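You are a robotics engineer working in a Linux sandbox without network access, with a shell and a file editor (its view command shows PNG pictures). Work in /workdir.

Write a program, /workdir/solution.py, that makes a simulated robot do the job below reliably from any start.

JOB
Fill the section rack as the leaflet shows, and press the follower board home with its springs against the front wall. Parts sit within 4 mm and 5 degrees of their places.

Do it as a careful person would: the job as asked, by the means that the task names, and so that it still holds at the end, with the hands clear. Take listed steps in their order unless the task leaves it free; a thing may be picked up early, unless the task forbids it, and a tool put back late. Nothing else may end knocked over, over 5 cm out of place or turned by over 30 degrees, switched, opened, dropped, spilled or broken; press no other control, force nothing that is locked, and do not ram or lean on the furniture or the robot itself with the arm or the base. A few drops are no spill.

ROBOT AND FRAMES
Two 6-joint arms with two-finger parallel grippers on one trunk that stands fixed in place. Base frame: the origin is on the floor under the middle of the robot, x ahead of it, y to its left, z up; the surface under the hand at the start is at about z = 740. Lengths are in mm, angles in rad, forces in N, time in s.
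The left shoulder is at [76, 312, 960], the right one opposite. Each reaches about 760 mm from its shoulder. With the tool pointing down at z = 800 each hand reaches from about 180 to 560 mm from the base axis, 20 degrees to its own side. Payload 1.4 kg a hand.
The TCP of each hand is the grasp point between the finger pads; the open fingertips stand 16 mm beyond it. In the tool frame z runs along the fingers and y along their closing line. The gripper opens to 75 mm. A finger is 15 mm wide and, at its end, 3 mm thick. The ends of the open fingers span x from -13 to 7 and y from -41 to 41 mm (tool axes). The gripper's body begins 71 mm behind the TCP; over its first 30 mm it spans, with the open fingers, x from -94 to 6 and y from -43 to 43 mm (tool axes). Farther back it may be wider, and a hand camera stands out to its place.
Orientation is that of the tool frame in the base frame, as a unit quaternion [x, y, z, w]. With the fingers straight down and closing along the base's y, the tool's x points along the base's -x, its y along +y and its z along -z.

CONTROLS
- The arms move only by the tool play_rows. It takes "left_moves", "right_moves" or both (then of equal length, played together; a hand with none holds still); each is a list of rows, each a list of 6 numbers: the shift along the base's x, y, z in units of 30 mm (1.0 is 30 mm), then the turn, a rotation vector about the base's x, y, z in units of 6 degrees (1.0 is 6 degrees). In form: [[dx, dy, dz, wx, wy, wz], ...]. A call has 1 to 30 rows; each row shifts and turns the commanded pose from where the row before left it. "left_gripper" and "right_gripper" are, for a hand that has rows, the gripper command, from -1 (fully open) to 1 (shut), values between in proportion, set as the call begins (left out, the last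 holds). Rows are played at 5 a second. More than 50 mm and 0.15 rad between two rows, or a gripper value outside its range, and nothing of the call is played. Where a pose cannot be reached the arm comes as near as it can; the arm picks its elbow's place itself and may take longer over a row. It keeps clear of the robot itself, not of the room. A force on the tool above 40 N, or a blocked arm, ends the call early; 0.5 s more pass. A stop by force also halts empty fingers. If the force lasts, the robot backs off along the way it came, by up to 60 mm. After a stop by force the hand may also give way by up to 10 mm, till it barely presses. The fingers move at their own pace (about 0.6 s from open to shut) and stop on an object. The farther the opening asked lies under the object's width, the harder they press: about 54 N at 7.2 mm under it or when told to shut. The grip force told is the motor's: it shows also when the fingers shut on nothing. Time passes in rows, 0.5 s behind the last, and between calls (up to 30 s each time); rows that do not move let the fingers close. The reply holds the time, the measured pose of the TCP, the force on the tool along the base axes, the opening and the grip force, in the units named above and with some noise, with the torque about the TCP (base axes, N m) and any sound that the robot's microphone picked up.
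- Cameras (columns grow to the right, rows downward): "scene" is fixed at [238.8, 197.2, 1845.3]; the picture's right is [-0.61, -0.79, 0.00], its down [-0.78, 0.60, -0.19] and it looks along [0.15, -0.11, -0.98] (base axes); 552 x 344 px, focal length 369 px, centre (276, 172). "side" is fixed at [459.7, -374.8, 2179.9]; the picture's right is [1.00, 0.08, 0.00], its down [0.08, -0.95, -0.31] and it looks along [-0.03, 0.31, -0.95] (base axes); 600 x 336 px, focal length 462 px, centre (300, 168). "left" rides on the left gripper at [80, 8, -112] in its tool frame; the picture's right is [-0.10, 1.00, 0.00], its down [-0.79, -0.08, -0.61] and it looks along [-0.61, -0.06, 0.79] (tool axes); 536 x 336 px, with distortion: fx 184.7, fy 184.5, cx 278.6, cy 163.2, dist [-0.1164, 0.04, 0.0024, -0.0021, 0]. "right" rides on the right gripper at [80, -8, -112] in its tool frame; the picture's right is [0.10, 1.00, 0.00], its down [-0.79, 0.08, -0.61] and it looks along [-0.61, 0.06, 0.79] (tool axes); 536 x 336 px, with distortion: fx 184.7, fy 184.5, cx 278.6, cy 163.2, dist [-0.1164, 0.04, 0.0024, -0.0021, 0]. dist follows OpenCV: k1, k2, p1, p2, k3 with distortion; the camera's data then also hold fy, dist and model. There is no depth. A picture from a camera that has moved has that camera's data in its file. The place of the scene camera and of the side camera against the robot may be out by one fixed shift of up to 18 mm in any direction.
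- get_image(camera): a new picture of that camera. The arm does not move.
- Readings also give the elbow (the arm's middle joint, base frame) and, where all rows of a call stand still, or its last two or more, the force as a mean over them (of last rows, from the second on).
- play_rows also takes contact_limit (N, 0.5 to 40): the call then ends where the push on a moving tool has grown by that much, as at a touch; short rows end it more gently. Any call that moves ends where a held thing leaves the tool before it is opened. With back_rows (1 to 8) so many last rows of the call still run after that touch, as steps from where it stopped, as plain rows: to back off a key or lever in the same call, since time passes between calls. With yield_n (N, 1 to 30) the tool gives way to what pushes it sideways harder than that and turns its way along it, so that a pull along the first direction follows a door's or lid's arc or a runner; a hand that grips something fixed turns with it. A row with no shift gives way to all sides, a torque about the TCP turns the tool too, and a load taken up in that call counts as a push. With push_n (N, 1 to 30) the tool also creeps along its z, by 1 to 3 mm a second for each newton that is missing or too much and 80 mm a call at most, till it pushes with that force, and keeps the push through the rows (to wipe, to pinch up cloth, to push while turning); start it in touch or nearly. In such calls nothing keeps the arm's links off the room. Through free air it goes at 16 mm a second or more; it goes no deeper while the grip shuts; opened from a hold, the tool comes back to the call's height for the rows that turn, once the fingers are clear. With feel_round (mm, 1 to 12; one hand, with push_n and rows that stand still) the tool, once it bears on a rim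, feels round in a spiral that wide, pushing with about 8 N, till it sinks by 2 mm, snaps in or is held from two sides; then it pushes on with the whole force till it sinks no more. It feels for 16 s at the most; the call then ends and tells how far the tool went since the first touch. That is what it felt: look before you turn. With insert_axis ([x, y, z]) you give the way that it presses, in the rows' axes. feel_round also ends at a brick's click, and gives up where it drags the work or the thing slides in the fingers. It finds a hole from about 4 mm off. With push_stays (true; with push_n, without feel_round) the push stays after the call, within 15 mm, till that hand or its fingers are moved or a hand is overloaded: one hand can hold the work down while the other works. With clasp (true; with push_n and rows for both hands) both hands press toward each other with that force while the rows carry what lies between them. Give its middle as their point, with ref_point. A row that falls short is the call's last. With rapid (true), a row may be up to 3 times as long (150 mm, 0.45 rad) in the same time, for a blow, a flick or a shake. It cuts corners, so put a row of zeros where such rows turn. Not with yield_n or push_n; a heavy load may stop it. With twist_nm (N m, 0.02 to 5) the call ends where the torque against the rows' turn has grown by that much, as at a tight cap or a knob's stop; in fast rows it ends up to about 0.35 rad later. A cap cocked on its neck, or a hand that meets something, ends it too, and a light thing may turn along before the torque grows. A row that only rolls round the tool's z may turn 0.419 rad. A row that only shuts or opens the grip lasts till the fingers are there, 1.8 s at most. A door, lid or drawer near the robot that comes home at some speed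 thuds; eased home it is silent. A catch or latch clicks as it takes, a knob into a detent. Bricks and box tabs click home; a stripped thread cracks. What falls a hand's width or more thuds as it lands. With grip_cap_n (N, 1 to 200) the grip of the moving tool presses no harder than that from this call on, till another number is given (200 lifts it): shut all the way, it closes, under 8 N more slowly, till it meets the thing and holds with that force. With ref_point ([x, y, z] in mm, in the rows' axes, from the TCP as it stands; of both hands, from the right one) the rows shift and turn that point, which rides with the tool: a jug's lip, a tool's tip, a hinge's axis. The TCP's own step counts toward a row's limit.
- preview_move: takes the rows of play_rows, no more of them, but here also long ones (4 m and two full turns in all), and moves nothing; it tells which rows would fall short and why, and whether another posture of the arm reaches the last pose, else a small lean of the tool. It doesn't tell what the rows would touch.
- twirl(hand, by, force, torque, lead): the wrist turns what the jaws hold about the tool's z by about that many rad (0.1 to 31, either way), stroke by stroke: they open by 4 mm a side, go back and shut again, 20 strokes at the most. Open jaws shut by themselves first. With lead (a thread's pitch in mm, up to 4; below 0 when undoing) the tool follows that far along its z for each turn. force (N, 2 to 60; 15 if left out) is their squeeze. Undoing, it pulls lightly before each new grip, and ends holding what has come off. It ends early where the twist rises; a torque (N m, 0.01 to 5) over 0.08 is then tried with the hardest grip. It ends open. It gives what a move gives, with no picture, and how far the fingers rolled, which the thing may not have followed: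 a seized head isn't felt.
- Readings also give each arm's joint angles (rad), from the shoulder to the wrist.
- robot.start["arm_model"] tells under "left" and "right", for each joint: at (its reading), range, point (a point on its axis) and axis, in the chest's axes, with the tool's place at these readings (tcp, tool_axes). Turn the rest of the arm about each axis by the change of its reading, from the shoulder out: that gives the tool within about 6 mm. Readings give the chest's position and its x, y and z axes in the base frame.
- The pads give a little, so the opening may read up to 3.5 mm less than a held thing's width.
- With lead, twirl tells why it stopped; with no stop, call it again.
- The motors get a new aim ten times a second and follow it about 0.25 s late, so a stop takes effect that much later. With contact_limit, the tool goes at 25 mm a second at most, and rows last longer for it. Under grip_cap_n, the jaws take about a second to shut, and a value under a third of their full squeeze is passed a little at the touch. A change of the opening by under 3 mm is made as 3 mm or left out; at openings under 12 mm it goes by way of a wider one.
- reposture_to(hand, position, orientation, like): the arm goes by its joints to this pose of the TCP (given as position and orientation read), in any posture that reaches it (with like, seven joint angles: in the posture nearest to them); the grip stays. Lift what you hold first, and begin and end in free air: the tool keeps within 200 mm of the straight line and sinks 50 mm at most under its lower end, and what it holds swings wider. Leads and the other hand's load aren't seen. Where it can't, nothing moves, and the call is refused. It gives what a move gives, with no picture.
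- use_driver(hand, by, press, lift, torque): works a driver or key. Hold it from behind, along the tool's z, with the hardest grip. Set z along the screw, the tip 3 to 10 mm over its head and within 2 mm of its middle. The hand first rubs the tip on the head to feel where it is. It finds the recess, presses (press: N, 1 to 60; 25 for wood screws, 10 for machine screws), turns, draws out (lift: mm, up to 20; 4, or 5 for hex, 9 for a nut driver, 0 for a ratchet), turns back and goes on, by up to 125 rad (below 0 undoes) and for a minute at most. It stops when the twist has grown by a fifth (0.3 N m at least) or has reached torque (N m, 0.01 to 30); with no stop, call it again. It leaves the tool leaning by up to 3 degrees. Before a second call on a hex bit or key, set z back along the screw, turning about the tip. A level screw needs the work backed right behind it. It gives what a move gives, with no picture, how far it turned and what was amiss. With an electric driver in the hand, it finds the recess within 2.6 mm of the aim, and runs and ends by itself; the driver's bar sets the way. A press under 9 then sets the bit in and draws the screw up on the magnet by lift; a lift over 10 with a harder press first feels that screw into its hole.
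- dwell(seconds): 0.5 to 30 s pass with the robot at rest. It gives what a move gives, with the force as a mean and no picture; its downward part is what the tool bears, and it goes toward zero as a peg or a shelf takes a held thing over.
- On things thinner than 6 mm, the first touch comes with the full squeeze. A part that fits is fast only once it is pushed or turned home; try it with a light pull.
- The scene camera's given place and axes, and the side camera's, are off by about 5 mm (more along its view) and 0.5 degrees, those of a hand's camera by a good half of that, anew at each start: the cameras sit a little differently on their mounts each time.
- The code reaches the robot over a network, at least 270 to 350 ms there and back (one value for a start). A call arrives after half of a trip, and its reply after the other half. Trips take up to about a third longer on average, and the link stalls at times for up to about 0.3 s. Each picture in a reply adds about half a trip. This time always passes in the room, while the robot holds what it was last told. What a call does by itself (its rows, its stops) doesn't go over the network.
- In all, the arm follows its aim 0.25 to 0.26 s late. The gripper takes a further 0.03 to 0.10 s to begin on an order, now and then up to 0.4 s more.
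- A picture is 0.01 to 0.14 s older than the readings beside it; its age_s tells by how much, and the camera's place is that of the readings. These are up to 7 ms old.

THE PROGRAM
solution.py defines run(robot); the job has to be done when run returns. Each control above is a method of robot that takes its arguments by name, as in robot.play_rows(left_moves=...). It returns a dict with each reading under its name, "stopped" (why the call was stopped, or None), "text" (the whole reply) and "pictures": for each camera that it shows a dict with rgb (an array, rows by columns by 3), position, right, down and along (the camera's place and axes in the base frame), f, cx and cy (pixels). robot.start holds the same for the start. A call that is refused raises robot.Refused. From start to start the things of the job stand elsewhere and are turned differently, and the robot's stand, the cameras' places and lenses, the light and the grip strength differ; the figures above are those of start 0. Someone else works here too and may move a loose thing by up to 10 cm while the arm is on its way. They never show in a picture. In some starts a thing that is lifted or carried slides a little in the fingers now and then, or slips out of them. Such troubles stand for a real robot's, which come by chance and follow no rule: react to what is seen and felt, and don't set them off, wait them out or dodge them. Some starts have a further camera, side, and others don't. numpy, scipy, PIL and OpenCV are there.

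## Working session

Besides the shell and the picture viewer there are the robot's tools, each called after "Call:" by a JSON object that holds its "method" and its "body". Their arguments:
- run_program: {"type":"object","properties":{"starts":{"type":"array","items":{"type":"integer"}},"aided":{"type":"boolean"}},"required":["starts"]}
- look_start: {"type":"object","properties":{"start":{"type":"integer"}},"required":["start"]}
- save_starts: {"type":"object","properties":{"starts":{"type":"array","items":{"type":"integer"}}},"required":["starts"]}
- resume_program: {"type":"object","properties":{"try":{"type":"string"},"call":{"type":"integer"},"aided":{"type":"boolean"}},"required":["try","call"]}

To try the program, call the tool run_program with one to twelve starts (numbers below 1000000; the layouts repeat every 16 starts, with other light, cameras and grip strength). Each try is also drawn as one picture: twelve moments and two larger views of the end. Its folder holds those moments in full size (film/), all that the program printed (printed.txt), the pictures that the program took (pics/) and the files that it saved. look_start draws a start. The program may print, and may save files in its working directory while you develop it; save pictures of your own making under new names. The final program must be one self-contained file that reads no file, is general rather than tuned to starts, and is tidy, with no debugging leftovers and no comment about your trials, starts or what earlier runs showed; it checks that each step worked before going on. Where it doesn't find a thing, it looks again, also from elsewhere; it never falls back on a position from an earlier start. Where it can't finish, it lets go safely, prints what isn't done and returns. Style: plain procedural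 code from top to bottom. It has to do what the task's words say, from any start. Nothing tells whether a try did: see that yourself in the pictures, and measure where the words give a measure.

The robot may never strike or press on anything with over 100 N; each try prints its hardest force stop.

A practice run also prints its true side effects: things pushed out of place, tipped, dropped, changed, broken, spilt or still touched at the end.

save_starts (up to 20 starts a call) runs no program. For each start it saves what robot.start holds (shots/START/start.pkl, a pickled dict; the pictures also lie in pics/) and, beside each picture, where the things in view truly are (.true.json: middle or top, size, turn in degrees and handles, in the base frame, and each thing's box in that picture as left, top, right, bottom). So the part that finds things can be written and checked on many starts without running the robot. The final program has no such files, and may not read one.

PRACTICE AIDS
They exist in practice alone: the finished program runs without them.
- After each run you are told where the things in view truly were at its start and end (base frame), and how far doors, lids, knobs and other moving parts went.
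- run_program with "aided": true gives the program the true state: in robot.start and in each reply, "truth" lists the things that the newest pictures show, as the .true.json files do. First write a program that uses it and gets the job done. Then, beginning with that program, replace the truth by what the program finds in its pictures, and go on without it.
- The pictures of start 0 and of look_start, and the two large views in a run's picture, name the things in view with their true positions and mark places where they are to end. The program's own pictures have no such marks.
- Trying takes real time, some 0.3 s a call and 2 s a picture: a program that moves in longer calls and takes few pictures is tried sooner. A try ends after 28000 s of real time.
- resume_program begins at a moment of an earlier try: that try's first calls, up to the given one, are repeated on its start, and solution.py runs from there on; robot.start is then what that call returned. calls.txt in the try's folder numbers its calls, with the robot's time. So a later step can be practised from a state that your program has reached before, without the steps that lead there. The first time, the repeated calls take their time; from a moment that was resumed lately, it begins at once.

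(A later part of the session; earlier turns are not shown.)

```bash
cd /workdir && cat src/50_paths.py src/60_plan.py src/65_handle.py src/70_insert.py
```

```text
# ---------------------------------------------------------------- ways through the air

CEILING = TABLE + RACK_HEIGHT
MARGIN = np.radians(2.5)


def grid(x0, x1, y0, y1, z0, z1, step=20.0):
    axes = [np.linspace(a, b, int((b - a) / step) + 2) for a, b in ((x0, x1), (y0, y1), (z0, z1))]
    return np.stack(np.meshgrid(*axes), -1).reshape(-1, 3)


BODY = np.r_[grid(-94, 8, -46, 46, -101, -62), grid(60, 102, -28, 28, -133, -89), grid(-80, -8, -36, 36, -200, -125, 40)]


def hand_points(opening):
    z = np.linspace(16, -62, 27)
    thick, back = (np.interp(-z, -FINGER[:, 0], FINGER[:, k]) for k in (1, 2))
    return np.concatenate([BODY] + [np.c_[7 + (back - 7) * u, side * (opening / 2 + thick * v), z]
                                    for side in (-1, 1) for u, v in ((0, 0), (0, 1), (0.5, 0.5), (1, 0))])


def thing_points(kind):
    (x, y), h = HALF[kind], HEIGHT[kind]
    return grid(-x, x, -y, y, 0, h, 15.0)


def held_by(W, hand):
    return next((t for t in W['things'] if t['hand'] == hand), None)


def carried_points(W, hand):
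    thing = held_by(W, hand)
    load = [apply(thing['pose'], thing_points(thing['kind']))] if thing else []
    return np.concatenate([hand_points(W['opening'][hand])] + load)


def raised(W, hand, q, points, height):
    """The same arm with its shoulder raised until all points are above a height."""
    q = q.copy()
    for _ in range(8):
        short = height - apply(true_tool(hand, W['cal'][hand], q), points)[..., 2].min(-1)
        q[..., 1] -= np.maximum(short, 0) / 500
    return q


def way_up(W, hand, points, height):
    """Motor angles that lift the lowest point straight up, leaning outward where the wrist needs it."""
    M = tool_of(W, hand)
    low = apply(M, points)
    low = low[low[:, 2] < low[:, 2].min() + 8].mean(0)
    out = np.r_[low[:2] - shoulder(hand)[:2], 0]
    axis = np.cross(out / np.linalg.norm(out), [0, 0, 1])
    path, lean = [], 0.0
    while apply(M, points)[:, 2].min() < height:
        up = 12.0 * (len(path) + 1)
        for lean in np.arange(lean, 40):
            M = shift(*low + [0, 0, up]) @ turn(*axis * lean) @ shift(*-low) @ tool_of(W, hand)
            q = joints_for(hand, W['cal'][hand], M)
            if slack(q) > min(MARGIN, slack(W['joints'][hand])):
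                break
        else:
            break
        path.append(q)
    return path


def travel(W, hand, M):
    """Take the hand, with what it holds, over everything on the table to M."""
    points, goal = carried_points(W, hand), joints_for(hand, W['cal'][hand], M)
    if slack(goal) < 0:
        return False
    path = way_up(W, hand, points, CEILING + 12)
    start = path[-1] if path else W['joints'][hand]
    over = raised(W, hand, np.r_[[start], joint_steps(start, goal)], points, CEILING + 32)
    path = path + list(joint_steps(start, over[0], 0.04)) + list(over) + [over[-1]] + list(joint_steps(over[-1], goal, 0.025))
    return follow(W, hand, np.array(path))


def grasp_pose(kind, flip, lean, tilt, along=0.0):
    """The tool in a thing's frame when it pinches its top edge.

    It leans about the closing line and tilts about the thing's length."""
    if kind == 'section':
        depth = 8 + NOTCH * abs(np.sin(np.radians(tilt)))
    else:
        depth = 20
    return shift(along, 0, HEIGHT[kind] - 1.5) @ turn(x=tilt) @ turn(y=lean) @ turn(z=180 * flip) @ DOWN @ shift(z=depth - 16)


# ---------------------------------------------------------------- choosing grasps

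GRIP_WIDTH = {'section': 2 * NOTCH, 'separator': 2.0, 'follower': 10.0}
SEAT = {'section': RACK_FLOOR, 'separator': 16.0, 'follower': RACK_FLOOR}
ROWS = (SLOTS[0] + 25.7, SLOTS[1] + 25.7, SLOTS[2] + 25.7, SLOTS[2] - 25.4)
COLUMNS = (-54.3, 54.3)


def clearance(points, solids):
    """Least distance of points (..., n, 3) from the solids (kind, pose) and the table; below 0 inside."""
    least = points[..., 2].min(-1) - TABLE
    for kind, M in solids:
        local = apply(inverse(M), points)
        for low, high in SHAPES[kind]['boxes']:
            out = np.abs(local - (low + high) / 2) - (high - low) / 2
            least = np.minimum(least, (np.linalg.norm(np.maximum(out, 0), axis=-1) + np.minimum(out.max(-1), 0)).min(-1))
    return least


def solids_but(W, thing):
    return [(t['kind'], t['pose']) for t in W['things'] if t is not thing and not t['hand']]


def grasps_of(kind):
    """Grasps on a thing's top edge, with what each costs."""
    tilts, alongs = ((0, -7, 7, -14, 14), (0, -15, 15)) if kind == 'section' else ((0,), (0, -25, 25, -50, 50))
    grasps, costs = [], []
    for flip in (0, 1):
        for lean in range(-30, 31, 10):
            for tilt in tilts:
                for along in alongs:
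                    grasps.append(grasp_pose(kind, flip, lean, tilt, along))
                    costs.append((lean / 20) ** 2 + (tilt / 9) ** 2 + (along / alongs[-1]) ** 2)
    return np.array(grasps), np.array(costs)


GRASPS = {kind: grasps_of(kind) for kind in GRIP_WIDTH}


def room(W, hand, *tools):
    """Least joint slack (degrees) over several sets of tool poses."""
    return np.degrees(np.min([slack(joints_for(hand, W['cal'][hand], M)) for M in tools], axis=0))


def hover_over(goal):
    return shift(z=CEILING + 8 - goal[2, 3]) @ goal


def best_way(W, thing, goals):
    """The best (cost, hand, grasp, goal) to bring a thing to one of the goals, or None."""
    kind, ways = thing['kind'], []
    grasps, costs = GRASPS[kind]
    for hand in HANDS:
        at = thing['pose'] @ grasps
        picking = room(W, hand, at, at @ shift(z=-40), shift(z=20) @ at)
        for goal in goals:
            spare = np.minimum(picking, room(W, hand, goal @ grasps, hover_over(goal) @ grasps))
            ways += [(costs[k] + 0.6 * max(0, 9 - spare[k]), hand, grasps[k], goal) for k in np.flatnonzero(spare > 2.5)]
    solids = solids_but(W, thing)
    for way in sorted(ways, key=lambda way: way[0])[:150]:
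        _, hand, grasp, goal = way
        if (clearance(apply(thing['pose'] @ grasp, hand_points(GRIP_WIDTH[kind] + 16)), solids) > 2
                and clearance(apply(goal @ grasp, hand_points(GRIP_WIDTH[kind])), solids) > 0):
            return way
    return None


# ---------------------------------------------------------------- looking and holding

PINCH = shift(z=8)
TIP_MARKS = np.array([(40, 0, 10), (-40, 0, 10), (0, 0, -30)], float)


def other(hand):
    return 'left' if hand == 'right' else 'right'


def rack_of(W):
    return W['things'][0]


def look(W, hands, tries=1, tag=''):
    """Take pictures into the estimate. A held thing may have swung in the fingers, and the rack may have slid."""
    rack = rack_of(W)
    unsettle(W, [rack] + [t for t in W['things'] if t['placed']], rack['pose'], spread_of(1, 1, 0, 0, 0, 0.3))
    for thing in W['things']:
        if thing['hand']:
            unsettle(W, [thing], PINCH, spread_of(0.5, 0.1, 0.5, 0.3, 3 if len(hands) > 1 else 1, 0.3))
    dlook(W, hands, tries, tag)


def take_hold(W, hand, thing):
    """Note that the fingers have shut on a thing, which centres it and turns it square to them."""
    top = shift(z=HEIGHT[thing['kind']])
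    M = inverse(tool_of(W, hand)) @ thing['pose'] @ top
    rail = thing['kind'] == 'section'
    square = M[:3, 1] * [0, 1, rail]
    M[:3, :3] = twist(np.r_[0, 0, 0, np.cross(M[:3, 1], square / np.linalg.norm(square))])[:3, :3] @ M[:3, :3]
    M[1, 3] = 0
    thing['hand'] = hand
    put_at(W, thing, M @ inverse(top), spread_of(1.5, 0.5, 1.5, 2 if rail else 0.5, 1.5, 0.5), PINCH)


def marks_of(thing):
    """Marks on the tool by which a held thing is steered: the ends of its foot and a point above."""
    x = HALF[thing['kind']][0]
    return apply(thing['pose'], [(x, 0, 0), (-x, 0, 0), (0, 0, 40)])


def tool_for(W, thing, M):
    """The tool's pose that has its held thing at M in the rack's frame."""
    return rack_of(W)['pose'] @ M @ inverse(thing['pose'])


def in_rack(W, thing):
    return inverse(rack_of(W)['pose']) @ pose_of(W, thing)


def foot_of(W, thing):
    """The four corners of a thing's foot in the rack's frame."""
    x, y = HALF[thing['kind']]
    return apply(in_rack(W, thing), [(x, y, 0), (x, -y, 0), (-x, y, 0), (-x, -y, 0)])


def lead(W, thing, *poses, step=5.0):
    """Lead a held thing through poses in the rack's frame."""
    hand = thing['hand']
    tools = [tool_of(W, hand)] + [tool_for(W, thing, M) for M in poses]
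    path = np.concatenate([between(A, B, step) for A, B in zip(tools, tools[1:])])
    q = joints_for(hand, W['cal'][hand], path)
    if slack(q).min() < 0: print('  SLACK', np.degrees(slack(q).min()))
    return follow(W, hand, q)


def nodded(W, hand, q, mm):
    """Motor angles with the shoulder alone lowered so that the tool sinks by so much."""
    reach = np.linalg.norm((forward(hand, q)[:3, 3] - shoulder(hand))[:2]) - 20
    return q + [0, mm / reach, 0, 0, 0, 0]


def over(W, thing, M, mm):
    """The tool's pose from which the shoulder alone brings the held thing down to M."""
    hand, cal = thing['hand'], W['cal'][thing['hand']]
    return true_tool(hand, cal, nodded(W, hand, joints_for(hand, cal, tool_for(W, thing, M)), -mm))


def dip(W, thing, height):
    """Sink the held thing's lowest corner to a height in the rack. One joint alone keeps its line best."""
    hand, way = thing['hand'], foot_of(W, thing)[:, 2].min() - height
    return follow(W, hand, [nodded(W, hand, W['joints'][hand], way * k / 4) for k in range(1, 5)])


def line_up(W, thing, M, above, within):
    """Look and correct until the held thing hangs above M."""
    hand = thing['hand']
    for _ in range(3):
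        error = error_to(W, hand, over(W, thing, M, above), marks_of(thing))
        settle(W, hand, over(W, thing, M, above), marks_of(thing), within)
        if error < 5:
            break
        look(W, HANDS, tag='line')
    print('   lined', ends(W, thing), 'err %.1f' % error_to(W, hand, over(W, thing, M, above), marks_of(thing)), 'was %.1f' % error)


def aim(W, hand, eye, target):
    """The tool's pose that has its camera at the eye and the target in the free part of the picture."""
    d = np.subtract(target, eye)
    M = turn(z=np.degrees(np.arctan2(d[1], d[0]))) @ turn(y=20 - np.degrees(np.arctan2(np.hypot(d[0], d[1]), -d[2]))) @ DOWN
    return shift(*(eye - apply(M, [W['mount'][hand][:3, 3]])[0])) @ M


def watch_rack(W, hand):
    """Take the idle hand to where its camera shows the rack from the side."""
    rack = rack_of(W)['pose']
    goal = aim(W, hand, np.array([max(rack[0, 3] - 200, 190), rack[1, 3] + 220 * SIDE[hand], 1060]), apply(rack, [[0, 0, 130]])[0])
    if error_to(W, hand, goal, TIP_MARKS) > 20:
        set_grip(W, hand, 75)
        travel(W, hand, goal)


def pick(W, hand, thing, grasp):
    set_grip(W, hand, GRIP_WIDTH[thing['kind']] + 20)
    travel(W, hand, thing['pose'] @ grasp @ shift(z=-40))
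    unsettle(W, [thing], thing['pose'], standing(thing['kind'], 3, 2))
    look(W, [hand], tag='pick')
    settle(W, hand, thing['pose'] @ grasp @ shift(z=-25), TIP_MARKS, 3)
    settle(W, hand, thing['pose'] @ grasp, TIP_MARKS, 1.3)
    set_grip(W, hand, 0)
    take_hold(W, hand, thing); G0 = thing['pose'].copy()
    go_straight(W, hand, shift(z=25) @ tool_of(W, hand))
    look(W, [hand], tag='lifted')
    print('  in hand', showv(inverse(G0) @ thing['pose']), W['opening'][hand])


# ---------------------------------------------------------------- putting things into the rack

SEPARATOR_TOP = SEAT['separator'] + HEIGHT['separator']


def posed(kind, place, x, y, height, tip_x=0.0, tip_y=0.0):
    """A pose beside a place in the rack, tipped about the rack's axes, with its lowest corner at a height."""
    M = turn(x=tip_x) @ turn(y=tip_y)
    spin = pose(place[:3, :3])
    return shift(place[0, 3] + x, place[1, 3] + y, height - apply(M, thing_points(kind))[:, 2].min()) @ M @ spin


def near_end(W, hand):
    """The sign of the rack's x toward the hand's shoulder."""
    return np.sign(apply(inverse(rack_of(W)['pose']), [shoulder(hand)])[0, 0])


def enter_separator(W, thing, place, stray):
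    """One corner goes into its slot first, then the other. Returns whether both are in."""
    s, rim = near_end(W, thing['hand']), RACK_HEIGHT
    first = posed('separator', place, -0.9 * s, stray - 0.3, rim - 0.5, tip_y=4 * s)
    second = posed('separator', place, 0.1 * s, stray - 0.3, rim - 10.4, tip_y=2.5 * s)
    for M, depth, corner in ((first, rim - 8, np.min), (second, rim - 18, np.max)):
        line_up(W, thing, M, 4.5, 0.8)
        dip(W, thing, depth)
        look(W, HANDS, 2, tag='dip')
        print('   dipped', ends(W, thing), truth_rel(W, thing))
        if corner(foot_of(W, thing)[:, 2]) > rim - 2.5:
            return False
    return True


def enter_section(W, thing, place, stray, tight):
    """The end at the side wall goes in first. Then the front edge drops behind its separator and pushes it on."""
    s, rim, top = np.sign(place[0, 3]), RACK_HEIGHT, SEPARATOR_TOP
    front = place[1, 3] < SLOTS[2]
    at = lambda *numbers: posed('section', place, *numbers)
    y = -5 if front else -1.5
    line_up(W, thing, at(-2.5 * s if tight else -5 * s, y, rim, 0, 4 * s), 5, 1.3)
    dip(W, thing, rim - 6)
    lead(W, thing, at(2 * s, y, rim - 7, 0, 4 * s), at(1.5 * s, y, rim - 9), step=2.5)
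    look(W, HANDS, 2, tag='rim')
    print('   rim', corners(W, thing, place), truth_rel(W, thing))
    if foot_of(W, thing)[:, 2].max() > rim - 4:
        return False
    if front:
        lead(W, thing, at(s, y, top - 8), at(s, 1.5, top - 16), step=3)
    else:
        lead(W, thing, at(s, 2.5 + stray, top + 2, 7), at(s, 2.5 + stray, top - 6, 7), step=2.5)
        print('   front edge', corners(W, thing, place))
        lead(W, thing, at(s, -2, top - 6, 7), at(s, -2, top - 10, 3), at(s, -1, top - 16), step=2.5)
    look(W, HANDS, 2, tag='cell')
    print('   cell', corners(W, thing, place), truth_rel(W, thing))
    return foot_of(W, thing)[:, 2].max() < top - 5


def insert(W, thing, place, tight=False):
    """Bring the held thing into the rack and down onto its place."""
    hand, kind = thing['hand'], thing['kind']
    travel(W, hand, tool_for(W, thing, posed(kind, place, 0, 0, RACK_HEIGHT + 14)))
    look(W, HANDS, 2, tag='arrive')
    for attempt in range(6):
        stray = (0, 0, -0.7, 0.7, -1.2, 1.2)[attempt]
        if enter_separator(W, thing, place, stray) if kind == 'separator' else enter_section(W, thing, place, stray, tight):
            break
        print('  BLOCKED')
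        lead(W, thing, shift(z=RACK_HEIGHT + 6 - foot_of(W, thing)[:, 2].min()) @ in_rack(W, thing))
    else:
        return False
    seat = place[2, 3]
    lead(W, thing, posed(kind, place, 0, 0, min(92, foot_of(W, thing)[:, 2].min() - 5)), posed(kind, place, 0, 0, seat + 10), step=8)
    print('   above seat', corners(W, thing, place))
    lead(W, thing, posed(kind, place, 0, 0, 1), step=3)
    print('   seat', corners(W, thing, place), W['reading'][hand + '_wrist_force'])
    follow(W, hand, [W['joints'][hand]])
    set_grip(W, hand, GRIP_WIDTH[kind] + (4.5 if kind == 'section' else 12))
    thing['hand'], thing['placed'] = None, True
    put_at(W, thing, rack_of(W)['pose'] @ place, spread_of(1.5, 1, 4, 0.7, 0.5, 0.5))
    go_straight(W, hand, tool_of(W, hand) @ shift(z=-45))
    look(W, [hand], tag='down')
    print('  down', corners(W, thing, place), truth_rel(W, thing))
    return True
```

```bash
cd /workdir && cat src/dbg.py ex/common.py ex/e9.py core.py build.sh
```

```text
# ---- development helpers
import pickle, copy, time
np.set_printoptions(suppress=True, linewidth=200, precision=2)
LOG = []
KINDS = {'section rack': 'rack', 'comb section': 'section', 'separator': 'separator', 'sprung follower board': 'follower'}
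def log(W, kind, **k):
    LOG.append(dict(kind=kind, t=W['reading'].get('t'), **copy.deepcopy(k)))
def freeze(W):
    return copy.deepcopy({k: v for k, v in W.items() if k not in ('robot', 'reading', 'views')})
def save_log():
    pickle.dump(LOG, open('log.pkl', 'wb'))
def truth_things(truth):
    out = []
    for t in truth:
        if t['name'] in KINDS and abs(t['centre'][1]) < 650:
            M = shift(t['centre'][0], t['centre'][1], t['foot_top_z'][0]) @ turn(z=t['yaw'])
            if KINDS[t['name']] == 'follower': M = M @ shift(y=5.6)
            out.append((KINDS[t['name']], M))
    return out
def overlay(W, view, k=2):
    im = np.clip(view['rgb'][..., ::-1] * (220 / np.percentile(view['rgb'], 97)), 0, 255).astype(np.uint8)
    im = cv2.resize(im, None, fx=k, fy=k, interpolation=cv2.INTER_CUBIC)
    uv, n, style, J, owner, edge = edge_points(W, view, W['things'], np.zeros(len(W['cov'])))
    for u, o in zip((uv + .5) * k - .5, owner):
        held = o < len(W['things']) and W['things'][o]['hand']
        cv2.circle(im, (int(round(u[0])), int(round(u[1]))), 1, (0, 0, 255) if held else (0, 200, 0), -1)
    return im
def show(M):
    return '%s %s' % (np.round(M[:3, 3], 1), np.round(Rotation.from_matrix(M[:3, :3]).as_euler('ZYX', degrees=True), 1))
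def showv(M):
    v = untwist(M); return '%s %s' % (np.round(v[:3], 1), np.round(np.degrees(v[3:]), 1))
def showcal(W, h):
    c = W['cal'][h]; return '%s dq %s sag %s base %s mount %s %s trim %s %s' % (h[0], np.degrees(c[OFFSET]).round(1), np.degrees(c[SAG]).round(1), c[BASE].round(1), c[MOUNT][:3].round(1), np.degrees(c[MOUNT][3:]).round(1), c[TRIM][:3].round(1), np.degrees(c[TRIM][3:]).round(1))
def truth_now(W, cam='side'):
    r = W['robot'].get_image(camera=cam)
    return r.get('truth') or []
def near_truth(T, p):
    t = min(T, key=lambda t: np.linalg.norm(np.subtract(t['centre'], p)))
    return '%s c %s yaw %s tilt %s z %s' % (t['name'], t['centre'], t['yaw'], t.get('tilt'), t.get('foot_top_z'))
def centre_of(W, t): return apply(pose_of(W, t), [[0, 0, HEIGHT[t['kind']] / 2]])[0]
NPIC = [0]
def dlook(W, hands, tries=1, tag='', things=None, fingers=False):
    hands = [hands] if isinstance(hands, str) else hands
    views = []
    for hand in hands:
        r = W['robot'].get_image(camera=hand); views.append(make_view(W, hand, r['pictures'][hand])); views[-1]['fingers'] = fingers
        if r.get('truth'): W['truth'] = (W.get('truth', []) if len(views) > 1 else []) + r['truth']
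    before = freeze(W)
    update(W, views, things or W['things'], tries)
    NPIC[0] += 1
    log(W, 'look', views=[{k: x for k, x in v.items() if k not in ('image', 'slopes')} for v in views], before=before, tag=tag, n=NPIC[0])
    cv2.imwrite('ov_%03d.jpg' % NPIC[0], np.vstack([overlay(W, v) for v in views]))
    print('    look', NPIC[0], tag, ''.join(h[0] for h in hands), ' '.join('%d' % (100 * t['seen'][1]) if t['seen'][0] >= 15 else '-' for t in W['things']))
    return views
import builtins, os
if os.environ.get('OFFLINE') != '1':
    OUT = open('out.txt', 'w', buffering=1)
    def print(*a, **k): builtins.print(*a, file=OUT, **k)

def survey(W):
    for h in HANDS:
        s = SIDE[h]
        for i, (p, yaw, lean) in enumerate([((330, 330, 960), 0, 15), ((380, 150, 950), -30, 15), ((380, 230, 940), -90, 0), ((300, 400, 950), 0, 0), ((380, 280, 940), 70, 10)]):
            out = s * np.degrees(np.arctan2(p[1] - 300, p[0] - 60))
            M = shift(p[0], s * p[1], p[2]) @ turn(z=out) @ turn(y=-lean) @ turn(z=s * yaw - out) @ DOWN
            travel(W, h, M)
            dlook(W, h, 10 if i == 0 else 1, fingers=i == 1)
        print(showcal(W, h))
def save_state(W, name):
    pickle.dump(freeze(W), open(name + '.pkl', 'wb')); print('STATE', name, 't', W['reading']['t'])
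def load_state(robot, f):
    W = pickle.load(open(f, 'rb')); W['robot'] = robot; read(W, robot.start); return W
def ends(W, t):
    x = HALF[t['kind']][0]; P = apply(in_rack(W, t), [(x, 0, 0), (-x, 0, 0)])
    return P[np.argsort(-P[:, 0])].round(1).ravel()
def corners(W, t, place):
    M = inverse(place) @ in_rack(W, t); M = pose(place[:3, :3]) @ M @ inverse(pose(place[:3, :3]))
    z = foot_of(W, t)[:, 2]
    return 'xy %s z %.1f..%.1f rot %s' % (M[:2, 3].round(1), z.min(), z.max(), np.degrees(untwist(M)[3:]).round(1))
def truth_rel(W, t):
    T = W.get('truth')
    try:
        r = [x for x in T if x['name'] == 'section rack'][0]
        c = centre_of(W, t); x = min((x for x in T if KINDS.get(x['name']) == t['kind']), key=lambda x: np.linalg.norm(np.subtract(x['centre'], c)))
    except Exception: return ''
    R = shift(*r['centre'][:2], TABLE) @ turn(z=r['yaw'])
    return 'T %s tilt %s foot %s rack %s %s' % (apply(inverse(R), [x['centre']])[0].round(1), x['tilt'], x['foot_top_z'][0] - TABLE, r['centre'][:2], r['yaw'])

def put(W, t, x, y, tight=False):
    rack = rack_of(W); kind = t['kind']
    way = best_way(W, t, [rack['pose'] @ shift(x, y, SEAT[kind]) @ turn(z=a) for a in (0, 180)])
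    if not way: print('NO WAY'); return False
    cost, h, G, goal = way
    print('--- way', kind, x, y, 'cost %.1f' % cost, h, show(G), 't', W['reading']['t'])
    watch_rack(W, other(h)); pick(W, h, t, G)
    return insert(W, t, inverse(rack['pose'] if 0 else rack0(W, goal, x, y, kind)) @ goal, tight)
def rack0(W, goal, x, y, kind):
    a = 180 * round(yaw_of(inverse(rack_of(W)['pose']) @ goal) / 180)
    return goal @ inverse(shift(x, y, SEAT[kind]) @ turn(z=a))
def run(robot):
    W = new_world(robot)
    for k, M in truth_things(robot.start['truth']): add_thing(W, k, M, standing(k, 1.5, 1))
    try:
        survey(W)
        for slot, t in zip(SLOTS, [t for t in W['things'] if t['kind'] == 'separator'][::-1]):
            if not put(W, t, 0, slot): return
        save_state(W, 'seps')
        for row, y in enumerate(ROWS[:2]):
            for n, x in enumerate(COLUMNS):
                side = np.sign(apply(W['things'][0]['pose'], [[x, 0, 0]])[0, 1] - W['things'][0]['pose'][1, 3])
                t = min((t for t in W['things'] if t['kind'] == 'section' and not t['placed'] and t['pose'][1, 3] * side > 0), key=lambda t: abs(t['pose'][0, 3] - 350))
                if not put(W, t, x, y, n == 1): return
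            save_state(W, 'row%d' % row)
    finally:
        save_log()
import glob,os; os.environ["OFFLINE"]="1"
for _f in sorted(glob.glob('/workdir/src/[0-9]*.py'))+['/workdir/src/dbg.py']:
    exec(compile(open(_f).read(),_f,'exec'),globals())
from mont import mont
import json,sys
class FakeRobot:
    def __init__(s,start): s.start=start
def start_of(n): return pickle.load(open(f'/workdir/shots/{n}/start.pkl','rb'))
def truth_of(n): return truth_things(json.load(open(f'/workdir/shots/{n}/pics/000_side.true.json'))['things'])
def revive(e):
    """world and views of a logged look"""
    return copy.deepcopy(e['before']),[dict(v,image=smoothed(v['rgb'])) for v in e['views']]
def looks(run): return {e['n']:e for e in pickle.load(open(f'/workdir/runs/{run}/log.pkl','rb')) if e['kind']=='look'}
def rectify(W,v,M,x0,x1,y0,y1,k):
    xs,ys=np.meshgrid(np.arange(x0,x1,1/k),np.arange(y1,y0,-1/k))
    P=apply(inverse(eye_of(W,v))@M,np.c_[xs.ravel(),ys.ravel(),0*xs.ravel()])
    uv=project(v,P)[0].reshape(xs.shape+(2,)).astype(np.float32)
    return cv2.remap(v['rgb'][...,::-1],uv[...,0],uv[...,1],cv2.INTER_CUBIC)
#!/bin/bash
# dev build: sources + helpers + the given run file
cat /workdir/src/[0-8]*.py /workdir/src/dbg.py "$@" > /workdir/solution.py
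python3 -m py_compile /workdir/solution.py
```

```bash
cd /workdir && grep -v '^    look' runs/016_start13/out.txt | cut -c1-220; echo ==========; grep -v '^    look' runs/016_start14/out.txt | cut -c1-220; ls runs/016_start13 | head -30
```

```text
l dq [ 0.4  0.6 -0.1  2.4  1.4 -0.1] sag [ 0.5 -0.1  0.6] base [ 8.9 -1.6 -1.7  0.  -0.  -0. ] mount [ 1.4  1.1 -0.1] [-0.2 -0.1 -0.1] trim [-0.1 -0.7  0.5] [-0.  -0.1  0.1]
r dq [-0.1  1.1 -0.1 -2.8 -0.8  1.6] sag [ 0.4 -0.2  0.7] base [-11.6  -4.1   1.4  -0.   -0.   -0. ] mount [1.7 2.1 4.6] [-0.4 -0.   0.1] trim [-0.1 -0.8  0. ] [0.1 0.  0. ]
--- way separator 0 62.4 cost 2.0 left [-48.6   0.   82.7] [180.  20. 180.] t 55.5
  in hand [-7.7 -0.7 -3.6] [-0.2  3.6 -0.1] 0.9
   lined [ 113.9   62.5  136.  -111.6   63.2  121. ] err 0.8 was 0.9
   dipped [ 112.9   60.5  121.  -112.8   60.8  109.1] T [ -1.7  63.2 159. ] tilt 3 foot 110.0 rack [431.0, 11.0] -87.0
   lined [ 113.1   62.3  121.  -112.6   62.2  109.4] err 0.7 was 2.3
   dipped [ 113.6   60.9  111.2 -112.    60.6   98.9] T [ -1.7  63.2 149. ] tilt 3 foot 100.0 rack [431.0, 11.0] -87.0
   above seat xy [ 0.1 -0.2] z 27.2..27.6 rot [ 0.1 -0.1  0.2]
   seat xy [ 2.9 -0. ] z 13.6..17.2 rot [ 0.  -0.9  0.1] [-1.9, 0.8, 5.7]
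  down xy [ 0. -0.] z 16.1..16.2 rot [ 0.1 -0.  -0.3] T [ 2.2 62.  60. ] tilt 0 foot 16.0 rack [432.0, 11.0] -87.0
--- way separator 0 11.0 cost 0.6 left [-24.3   0.   82.6] [180.  10. 180.] t 145.1
  in hand [-1.7 -0.3 -0.3] [-0.1  1.2  0.1] 0.9
   lined [ 114.4   10.8  137.3 -110.8   11.1  119.2] err 0.7 was 2.7
   dipped [ 113.6    9.3  125.9 -112.     9.5  112.6] T [ -1.5  10.1 162. ] tilt 3 foot 111.0 rack [432.0, 11.0] -87.0
   lined [ 113.9   11.   120.3 -111.8   11.1  108.6] err 0.8 was 3.4
   dipped [ 113.1   10.2  109.6 -112.7    9.8   98.5] T [ -1.4  11.1 147. ] tilt 3 foot 98.0 rack [432.0, 11.0] -87.0
   above seat xy [0.6 0.1] z 29.5..29.6 rot [ 0.2 -0.   0.1]
   seat xy [1.7 0.3] z 15.0..16.3 rot [ 0.1 -0.3 -0. ] [-0.7, -0.7, 5.6]
  down xy [ 0.  -0.3] z 16.0..16.1 rot [-0.2 -0.  -0.3] T [ 1.6 10.9 60. ] tilt 0 foot 16.0 rack [432.0, 11.0] -87.0
--- way separator 0 -40.4 cost 0.2 left [ 0.7  0.  82.6] [180.  10. 180.] t 240.3
  in hand [-0.1 -0.7  0.3] [-0.2  0.1  0.1] 1.1
   lined [ 114.3  -40.9  136.8 -111.1  -40.1  120. ] err 1.0 was 2.6
   dipped [ 113.8  -42.6  126.2 -111.7  -41.5  111.4] T [ -3.  -38.9 162. ] tilt 4 foot 112.0 rack [432.0, 11.0] -87.0
   lined [ 113.8  -40.2  119.2 -112.   -40.4  109.4] err 1.1 was 3.8
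   dipped [ 114.2  -42.3  108.  -111.7  -41.7  100.8] T [ -2.  -38.9 147. ] tilt 3 foot 100.0 rack [432.0, 11.0] -87.0
   above seat xy [ 0.6 -0.4] z 26.9..27.1 rot [ 0.  -0.  -0.4]
   seat xy [1.7 0. ] z 15.2..16.6 rot [ 0.  -0.3 -0.2] [1.6, -0.9, 8.2]
  down xy [ 0.  -1.6] z 15.8..15.9 rot [-1.  -0.  -0.3] T [  0.9 -41.1  60. ] tilt 0 foot 16.0 rack [432.0, 11.0] -87.0
STATE seps t 359.6
--- way section -54.3 88.1 cost 1.6 left [ -1.9  -0.6 111.8] [177.5  19.8 172.6] t 359.6
  in hand [ 1.7 -4.  -0.3] [-1.9 -0.3  1.1] 36.7
   lined [   4.9   87.8  128.5 -102.8   87.5  120.6] err 0.5 was 1.6
   rim xy [-1.1 -0.3] z 108.5..108.8 rot [-0.   0.1  0. ] T [-53.4  88.9 164. ] tilt 0 foot 109.0 rack [432.0, 11.0] -87.0
   front edge xy [0.3 0.8] z 96.4..101.9 rot [6.4 0.  0. ]
   cell xy [ 2.1 -0.5] z 88.9..89.7 rot [ 0.3 -0.3 -0.3] T [-50.4  88.8 145. ] tilt 0 foot 90.0 rack [432.0, 11.0] -87.0
   above seat xy [ 0.4 -0.1] z 16.4..16.6 rot [-0.   0.1  0.1]
   seat xy [1.7 0.1] z 4.9..5.0 rot [-0.1 -0.  -0.2] [2.2, -0.2, 2.9]
  down xy [-0.1  0.1] z 6.0..6.0 rot [-0. -0. -0.] T [-53.5  88.   74. ] tilt 4 foot 19.0 rack [424.0, 19.0] -85.0
--- way section 54.3 88.1 cost 2.6 right [  1.9  -0.6 111.8] [-177.5  -19.8  172.6] t 436.9
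  in hand [-0.8 -1.6 -1.5] [-1.2  0.6 -0.8] 36.9
   lined [105.6  87.8 120.8  -2.2  87.8 128.6] err 0.4 was 0.4
   rim xy [-3.8 -1.6] z 115.6..119.5 rot [0.4 1.9 0.2] T [116.5  90.9 170. ] tilt 2 foot 114.0 rack [401.0, 51.0] -75.0
  BLOCKED
   lined [105.7  86.8 120.2  -2.1  86.7 127.1] err 1.2 was 3.8
   rim xy [-2.6 -2.6] z 116.5..118.5 rot [0.5 0.8 0.2] T [117.2  89.7 170. ] tilt 2 foot 115.0 rack [401.0, 51.0] -75.0
  BLOCKED
   lined [106.1  87.  122.4  -1.8  87.3 127.7] err 1.1 was 1.1
   rim xy [-2.8 -2.2] z 115.9..119.2 rot [0.7 1.4 0.4] T [117.2  89.7 170. ] tilt 2 foot 114.0 rack [401.0, 51.0] -75.0
  BLOCKED
   lined [105.3  86.9 122.1  -2.5  87.1 128.9] err 0.9 was 4.1
   rim xy [-3.  -2.4] z 116.6..119.3 rot [0.4 1.3 0. ] T [117.2  89.7 170. ] tilt 2 foot 114.0 rack [401.0, 51.0] -75.0
  BLOCKED
   lined [105.5  87.5 123.1  -2.2  87.2 130.5] err 1.1 was 2.6
   rim xy [-3.3 -3. ] z 116.3..119.1 rot [0.3 1.4 0.2] T [117.2  89.7 170. ] tilt 2 foot 114.0 rack [401.0, 51.0] -75.0
  BLOCKED
   lined [105.2  86.6 120.9  -2.6  86.6 128.3] err 1.0 was 4.4
   rim xy [-3. -2.] z 116.7..119.4 rot [0.4 1.2 0. ] T [117.2  89.7 170. ] tilt 2 foot 115.0 rack [401.0, 51.0] -75.0
  BLOCKED
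==========
l dq [-0.5  1.1 -0.1  2.2 -1.4  0.9] sag [ 0.4 -0.1  0.7] base [ 8.4  1.5  0.7 -0.  -0.   0. ] mount [-1.5  1.6 -2.6] [-0. -0.  0.] trim [0.2 0.1 0.3] [-0. -0.  0.]
r dq [ 0.4  0.7 -0.2 -0.4  1.3  0.1] sag [ 0.3 -0.1  0.6] base [-2.8  1.1 -0.5 -0.  -0.   0. ] mount [ 2.7  0.5 -3.3] [-0.1  0.1  0.2] trim [-0.1  0.2  0. ] [ 0.1 -0.  -0.1]
--- way separator 0 62.4 cost 2.2 left [ 2.  0. 83.] [180.  30. 180.] t 54.5
  in hand [ 0.6 -0.2 -0.2] [-0.2 -0.4 -0.2] 1.0
   lined [ 114.8   64.3  140.4 -110.4   64.5  122.4] err 2.8 was 4.6
   dipped [ 113.8   67.7  133.3 -112.    68.3  123.8] T [ -1.3  67.  175. ] tilt 3 foot 125.0 rack [400.0, -49.0] -92.0
  BLOCKED
   lined [ 113.4   60.8  134.1 -112.1   62.2  119. ] err 2.2 was 1.3
   dipped [ 112.9   59.4  130.5 -112.6   60.   114.7] T [ -3.1  60.9 167. ] tilt 4 foot 116.0 rack [400.0, -49.0] -92.0
  BLOCKED
   lined [ 113.    60.3  127.  -112.6   60.4  114.2] err 5.0 was 3.6
   dipped [ 107.7   58.8  113.7 -118.3   59.4  115.7] T [ -6.1  60.8 159. ] tilt 3 foot 115.0 rack [400.0, -49.0] -92.0
  BLOCKED
  SLACK -58.71062690044482
   lined [ 114.7   63.9  138.8 -110.7   64.2  122. ] err 1.7 was 2.2
   dipped [ 113.6   62.6  124.3 -111.8   61.9  107.9] T [ -4.2  63.9 160. ] tilt 3 foot 110.0 rack [400.0, -49.0] -92.0
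   lined [ 113.5   62.9  120.3 -112.2   63.1  109.1] err 0.6 was 2.1
   dipped [ 112.6   61.8  106.7 -113.3   62.3  100.7] T [ -2.2  63.  148. ] tilt 2 foot 101.0 rack [400.0, -49.0] -92.0
   above seat xy [ 0.4 -0.3] z 25.5..25.7 rot [ 0.1 -0.  -0. ]
   seat xy [0.9 0.2] z 13.8..14.9 rot [-0.  -0.3  0.1] [-1.0, 1.5, 6.0]
  down xy [ 0. -0.] z 16.0..16.0 rot [-0. -0.  0.] T [-1.2 62.  60. ] tilt 0 foot 16.0 rack [400.0, -49.0] -92.0
--- way separator 0 11.0 cost 1.0 left [ 1.4  0.  82.7] [180.  20. 180.] t 242.6
  in hand [-0.  -0.1  0.1] [ 0.   0.  -0.1] 1.0
   lined [ 112.9    9.6  133.3 -112.6    9.3  118.7] err 2.6 was 3.2
   dipped [ 111.9    9.3  127.2 -113.8    9.3  115.9] T [ -3.4  11.9 165. ] tilt 5 foot 115.0 rack [400.0, -49.0] -92.0
  BLOCKED
   lined [ 113.4   11.   135.4 -112.2   11.   120.8] err 1.8 was 3.6
   dipped [ 112.7   10.6  125.  -113.1   10.6  114.2] T [ -2.5  12.9 163. ] tilt 5 foot 112.0 rack [400.0, -49.0] -92.0
  BLOCKED
   lined [ 115.3    8.   134.2 -110.1    9.   117.9] err 2.9 was 3.6
   dipped [ 115.5    8.7  135.1 -109.7    9.   116.3] T [ -1.4  12.  169. ] tilt 6 foot 116.0 rack [400.0, -49.0] -92.0
  BLOCKED
   lined [ 113.9   10.8  133.5 -111.5   11.1  117.2] err 2.1 was 4.9
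   dipped [ 112.6    9.   122.9 -113.1   10.6  111.6] T [ -2.5  12.9 161. ] tilt 5 foot 110.0 rack [400.0, -49.0] -92.0
   lined [ 111.9   12.   120.  -114.    11.4  110.8] err 2.4 was 3.4
   dipped [ 113.1   10.7  110.5 -112.6   10.2   99.1] T [ -2.5  13.9 148. ] tilt 5 foot 99.0 rack [400.0, -49.0] -92.0
   above seat xy [ 1.6 -0.2] z 31.0..31.4 rot [ 0.1 -0.1 -0.3]
   seat xy [1.8 0.1] z 14.9..16.0 rot [ 0.1 -0.3 -0.1] [0.5, -0.9, 6.0]
  down xy [-0.  -1.3] z 15.7..15.8 rot [-0.8 -0.  -0.2] T [-0.4 11.  60. ] tilt 0 foot 16.0 rack [400.0, -49.0] -92.0
--- way separator 0 -40.4 cost 0.2 left [ 0.7  0.  82.6] [180.  10. 180.] t 426.3
  in hand [ 0.1 -0.3 -0. ] [-0.2 -0.1 -0.1] 1.0
   lined [ 113.   -41.7  134.6 -112.5  -40.8  119.3] err 2.2 was 3.0
   dipped [ 113.2  -42.9  127.  -112.2  -41.3  111.7] T [ -2.6 -40.1 163. ] tilt 4 foot 114.0 rack [400.0, -49.0] -92.0
   lined [ 113.6  -39.8  120.4 -112.2  -40.3  110.4] err 1.3 was 4.2
   dipped [ 112.1  -40.7  111.9 -113.8  -41.3  106. ] T [ -1.6 -39.1 153. ] tilt 2 foot 107.0 rack [400.0, -49.0] -92.0
   above seat xy [-0.7  0.2] z 27.8..28.2 rot [0.2 0.1 0.1]
   seat xy [0.9 0.1] z 15.1..15.7 rot [ 0.1 -0.2  0. ] [0.1, 0.8, 5.8]
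  down xy [-0. -1.] z 16.1..16.1 rot [-0.2 -0.  -0.1] T [  0.4 -41.   60. ] tilt 0 foot 16.0 rack [400.0, -49.0] -92.0
STATE seps t 542.7
--- way section -54.3 88.1 cost 2.6 left [-16.9  -0.6 111.8] [177.5  19.8 172.6] t 542.7
  in hand [ 1.6 -2.1 -0.5] [-0.8 -0.4  1. ] 37.0
STOP stopped in row 4 (left hand): the held thing left the tool; the commanded pose is now the measured one []
   lined [   5.8   87.4  128.9 -101.9   87.6  120.7] err 0.8 was 0.8
   rim xy [ 3.8 -3.7] z 110.1..110.8 rot [ 0.1 -0.3 -0.6] T [-159.6   11.1   54. ] tilt 90 foot 0.0 rack [408.0, -85.0] -95.0
   front edge xy [5.7 2.8] z 96.1..102.8 rot [ 7.4 -0.4 -0.4]
   cell xy [ -0. -14.] z 88.4..88.6 rot [-0.1 -0.   0.8] T [-159.6   11.1   54. ] tilt 90 foot 0.0 rack [408.0, -85.0] -95.0
   above seat xy [10.9 -1. ] z 16.5..18.5 rot [ 0.3 -0.9 -0.8]
   seat xy [11.  6.] z 5.8..9.5 rot [ 1.3 -1.4 -0.9] [1.5, -0.9, 1.4]
  down xy [-0.4 -0.4] z 6.0..6.0 rot [-0.   0.   0.3] T [-159.5   10.1   54. ] tilt 90 foot 0.0 rack [409.0, -85.0] -95.0
--- way section 54.3 88.1 cost 1.0 right [  2.7   0.  114. ] [180. -20. 180.] t 620.0
  in hand [ 0.1  0.3 -1. ] [ 0.   0.  -0.1] 37.0
   lined [105.6  87.4 121.4  -2.2  87.1 128.1] err 1.2 was 2.8
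   rim xy [ 0.4 -4.3] z 104.9..105.4 rot [-0.5  0.1  0.3] T [ 17.8  83.9 160. ] tilt 1 foot 106.0 rack [409.0, -85.0] -95.0
   front edge xy [-0.3  1.7] z 96.0..102.0 rot [ 6.9 -0.1  0.2]
   cell xy [ 0.5 -0.3] z 87.4..87.7 rot [ 0.2 -0.1 -0. ] T [ 17.5  86.9 142. ] tilt 0 foot 88.0 rack [409.0, -85.0] -95.0
   above seat xy [-0.   1.4] z 16.0..16.4 rot [ 0.4 -0.1  0.1]
   seat xy [-2.2  0.5] z 4.4..6.0 rot [ 0.   0.8 -0.3] [-0.2, -0.9, 2.1]
  down xy [-0.2  0.2] z 6.0..6.0 rot [0.  0.  0.1] T [24.9 88.1 59. ] tilt 6 foot 0.0 rack [405.0, -94.0] -96.0
STATE row0 t 706.3
--- way section -54.3 36.7 cost 1.6 left [ -1.9  -0.6 111.8] [177.5  19.8 172.6] t 706.3
  in hand [0. 0. 0.] [0. 0. 0.] 0.0
   lined [   5.1   35.9  130.7 -102.5   35.7  121.9] err 1.0 was 1.0
   rim xy [-10.7 -17.1] z 78.3..86.8 rot [-4.3  2.6 -0.1] T [-169.    10.4   54. ] tilt 90 foot 0.0 rack [405.0, -94.0] -96.0
   front edge xy [-3.8 -1.7] z 92.1..98.6 rot [6.2 0.7 0.2]
   cell xy [-12.4 -20.2] z 60.1..69.0 rot [-4.6  2.7 -0.1] T [-169.    10.4   54. ] tilt 90 foot 0.0 rack [405.0, -94.0] -96.0
   above seat xy [-10.1 -15.1] z -14.2..-7.6 rot [-3.2  2.1  0.2]
   seat xy [-4.6 -6.5] z -6.3..-4.4 rot [-0.8  0.7 -0.2] [-2.4, 0.7, 0.6]
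  down xy [ 0. -0.] z 6.0..6.0 rot [ 0. -0.  0.] T [-147.    28.3   54. ] tilt 90 foot 0.0 rack [392.0, -70.0] -95.0
--- way section 54.3 36.7 cost 0.9 right [  1.   -0.7 112. ] [   1.2    9.9 -172.9] t 814.8
  in hand [ 2.5 -0.6 -0.4] [-0.2 -0.5 -0.7] 37.0
   lined [104.9  35.5 120.4  -2.7  35.4 129. ] err 0.8 was 0.8
   rim xy [ 1.4 -3.5] z 106.2..106.3 rot [-0.2 -0.   0.3] T [194.  -53.6 160. ] tilt 1 foot 105.0 rack [346.0, 58.0] -48.0
   front edge xy [-0.2  2.5] z 97.9..103.8 rot [ 6.9  0.1 -0.1]
   cell xy [ 0.3 -3.1] z 87.3..87.6 rot [-0.3  0.  -0.4] T [192.5 -52.2 141. ] tilt 1 foot 86.0 rack [346.0, 58.0] -48.0
   above seat xy [-1.3 -0.4] z 15.4..15.6 rot [-0.1  0.  -0. ]
   seat xy [-1.2  0.4] z 1.6..2.1 rot [0.3 0.2 0. ] [-2.5, -1.4, 0.3]
  down xy [0.  0.2] z -1.6..-1.2 rot [-0.2  0.1 -0.4] T [194.5 -50.   54. ] tilt 0 foot 0.0 rack [346.0, 58.0] -48.0
STATE row1 t 885.6
calls.txt
film
film.png
log.pkl
out.txt
ov_001.jpg
ov_002.jpg
ov_003.jpg
ov_004.jpg
ov_005.jpg
ov_006.jpg
ov_007.jpg
ov_008.jpg
ov_009.jpg
ov_010.jpg
ov_011.jpg
ov_012.jpg
ov_013.jpg
ov_014.jpg
ov_015.jpg
ov_016.jpg
ov_017.jpg
ov_018.jpg
ov_019.jpg
ov_020.jpg
ov_021.jpg
ov_022.jpg
ov_023.jpg
ov_024.jpg
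ov_025.jpg
```

View /workdir/start0/pics/000_scene.png

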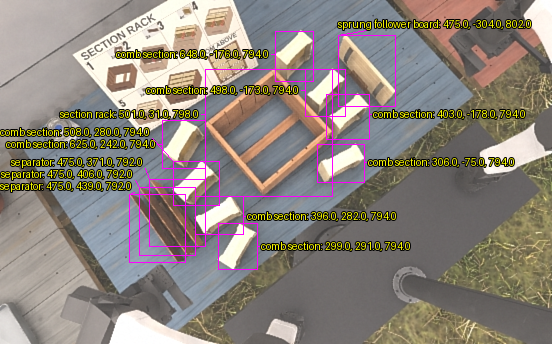

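View /workdir/runs/016_start13/film.png

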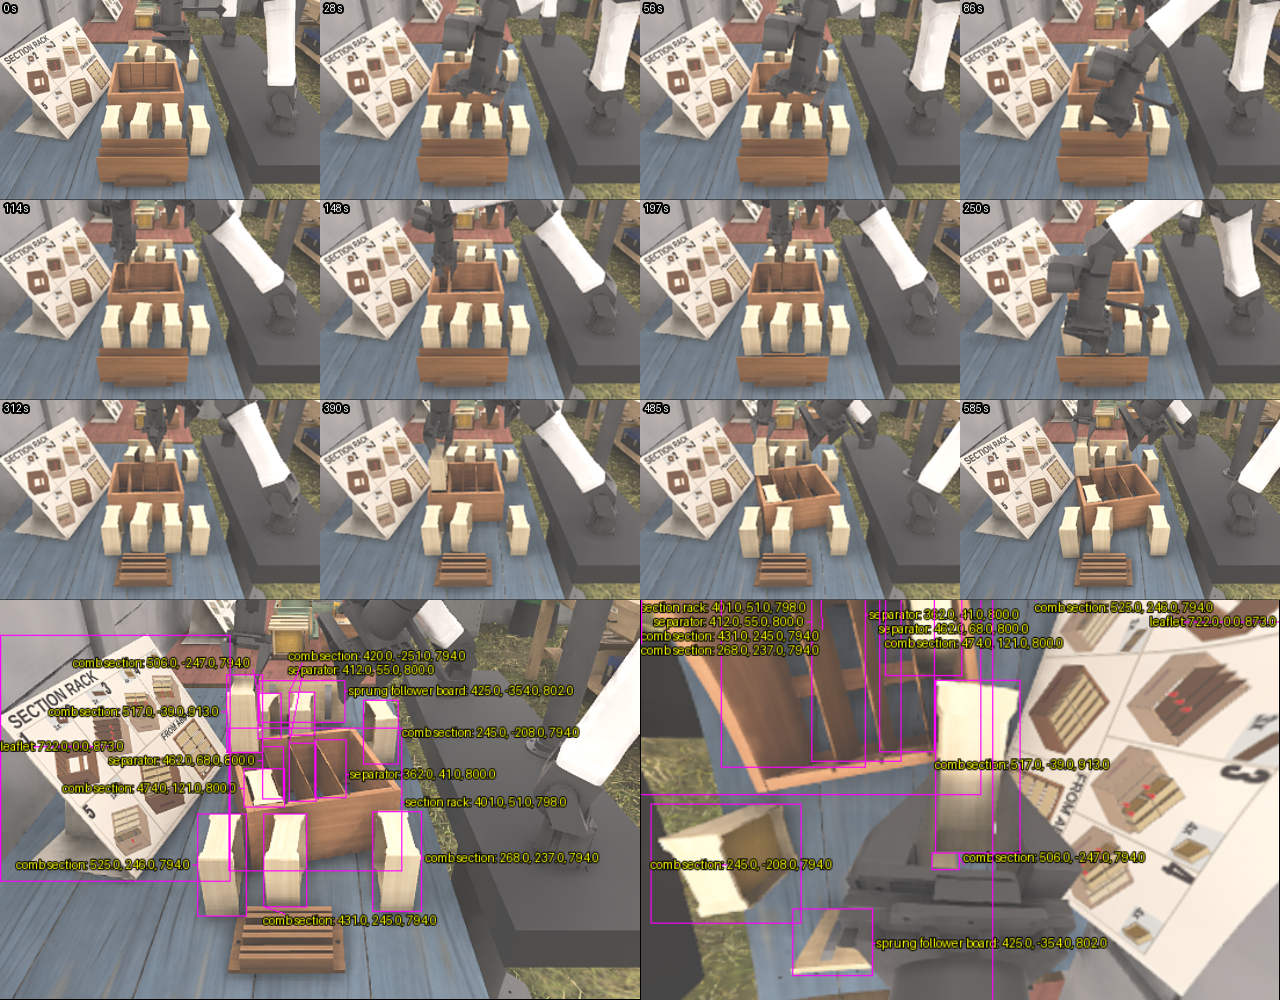

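```bash
cd /workdir && grep -n -A12 'way section -54.3 88.1' runs/016_start13/out.txt | cut -c1-200;  grep -n -A12 'way section -54.3 88.1' runs/016_start14/out.txt | cut -c1-200; cat mont.py; tail -30 runs/016_start13/calls.txt | cut -c1-200
```

```text
62:--- way section -54.3 88.1 cost 1.6 left [ -1.9  -0.6 111.8] [177.5  19.8 172.6] t 359.6
63-    look 32 pick l 88 83 - - 57 - 72 - 85 - 80 - -
64-    look 33 lifted l 77 - - - 61 - 63 - 88 - 82 - -
65-  in hand [ 1.7 -4.  -0.3] [-1.9 -0.3  1.1] 36.7
66-    look 34 arrive lr 85 72 77 79 78 80 76 - 66 88 79 81 49
67-    look 35 line lr 86 71 81 77 80 75 77 - 72 84 81 80 59
68-   lined [   4.9   87.8  128.5 -102.8   87.5  120.6] err 0.5 was 1.6
69-    look 36 rim lr 85 65 74 78 78 82 76 - 71 85 81 81 57
70-   rim xy [-1.1 -0.3] z 108.5..108.8 rot [-0.   0.1  0. ] T [-53.4  88.9 164. ] tilt 0 foot 109.0 rack [432.0, 11.0] -87.0
71-   front edge xy [0.3 0.8] z 96.4..101.9 rot [6.4 0.  0. ]
72-    look 37 cell lr 89 71 79 69 80 76 76 - 69 85 80 73 -
73-   cell xy [ 2.1 -0.5] z 88.9..89.7 rot [ 0.3 -0.3 -0.3] T [-50.4  88.8 145. ] tilt 0 foot 90.0 rack [432.0, 11.0] -87.0
74-   above seat xy [ 0.4 -0.1] z 16.4..16.6 rot [-0.   0.1  0.1]
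88:--- way section -54.3 88.1 cost 2.6 left [-16.9  -0.6 111.8] [177.5  19.8 172.6] t 542.7
89-    look 39 pick l 75 87 75 - 63 - 57 - 87 - 77 - -
90-    look 40 lifted l 75 97 - - 64 - 57 - 85 - 72 - -
91-  in hand [ 1.6 -2.1 -0.5] [-0.8 -0.4  1. ] 37.0
92-    look 41 arrive lr 79 79 54 23 69 83 68 92 81 - 77 - -
93-STOP stopped in row 4 (left hand): the held thing left the tool; the commanded pose is now the measured one []
94-    look 42 line lr 16 18 14 13 37 83 16 84 25 66 85 73 -
95-    look 43 line lr 19 20 21 22 36 84 21 81 19 72 82 73 -
96-   lined [   5.8   87.4  128.9 -101.9   87.6  120.7] err 0.8 was 0.8
97-    look 44 rim lr 17 30 27 25 38 83 18 90 19 65 81 77 -
98-   rim xy [ 3.8 -3.7] z 110.1..110.8 rot [ 0.1 -0.3 -0.6] T [-159.6   11.1   54. ] tilt 90 foot 0.0 rack [408.0, -85.0] -95.0
99-   front edge xy [5.7 2.8] z 96.1..102.8 rot [ 7.4 -0.4 -0.4]
100-    look 45 cell lr 32 57 48 50 32 83 20 89 22 64 81 73 -
import sys,cv2,numpy as np
def mont(files,out,cols=2,scale=1.0,labels=True):
    ims=[cv2.imread(f) if isinstance(f,str) else f for f in files]
    ims=[cv2.resize(i,None,fx=scale,fy=scale,interpolation=cv2.INTER_CUBIC) for i in ims]
    H=max(i.shape[0] for i in ims);W=max(i.shape[1] for i in ims)
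    rows=(len(ims)+cols-1)//cols
    M=np.zeros((rows*H,cols*W,3),np.uint8)
    for k,i in enumerate(ims):
        r,c=divmod(k,cols);M[r*H:r*H+i.shape[0],c*W:c*W+i.shape[1]]=i
        if labels and isinstance(files[k],str):
            cv2.putText(M,files[k][-34:],(c*W+3,r*H+12),0,0.45,(0,255,255),1)
    cv2.imwrite(out,M)
if __name__=='__main__':
    mont(sys.argv[4:],sys.argv[1],int(sys.argv[2]),float(sys.argv[3]))
249 528.8 s get_image
250 529.4 s get_image
251 532.3 s play_rows
252 536.0 s play_rows
253 536.4 s get_image
254 537.0 s get_image
255 539.8 s play_rows
256 541.7 s play_rows
257 543.5 s play_rows
258 546.0 s play_rows
259 549.8 s play_rows
260 550.1 s get_image
261 550.7 s get_image
262 553.6 s play_rows
263 555.7 s play_rows
264 557.6 s play_rows
265 559.4 s play_rows
266 561.3 s play_rows
267 563.7 s play_rows
268 567.2 s play_rows
269 567.6 s get_image
270 568.2 s get_image
271 571.1 s play_rows
272 573.0 s play_rows
273 575.0 s play_rows
274 577.5 s play_rows
275 581.1 s play_rows
276 581.5 s get_image
277 582.0 s get_image
278 584.9 s play_rows
```

```bash
cd /workdir && grep -n 'look 3[89]\|look 4[0-3]' runs/016_start13/out.txt; python3 mont.py v/a.jpg 2 0.7 runs/016_start13/ov_037.jpg runs/016_start13/ov_038.jpg runs/016_start14/ov_041.jpg runs/016_start14/ov_042.jpg
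```

```text
76:    look 38 down l 25 3 38 1 - - 60 - 27 - - 82 -
79:    look 39 pick r 15 - - - - 77 - 76 - 77 - 78 72
80:    look 40 lifted r 12 - - - - 70 - 69 - 79 - 76 67
82:    look 41 arrive lr 13 11 6 12 25 72 40 80 15 70 - 76 59
83:    look 42 line lr 12 8 4 15 24 73 35 80 22 66 - 76 63
85:    look 43 rim lr 12 10 3 10 25 76 38 81 14 69 - 79 62
```

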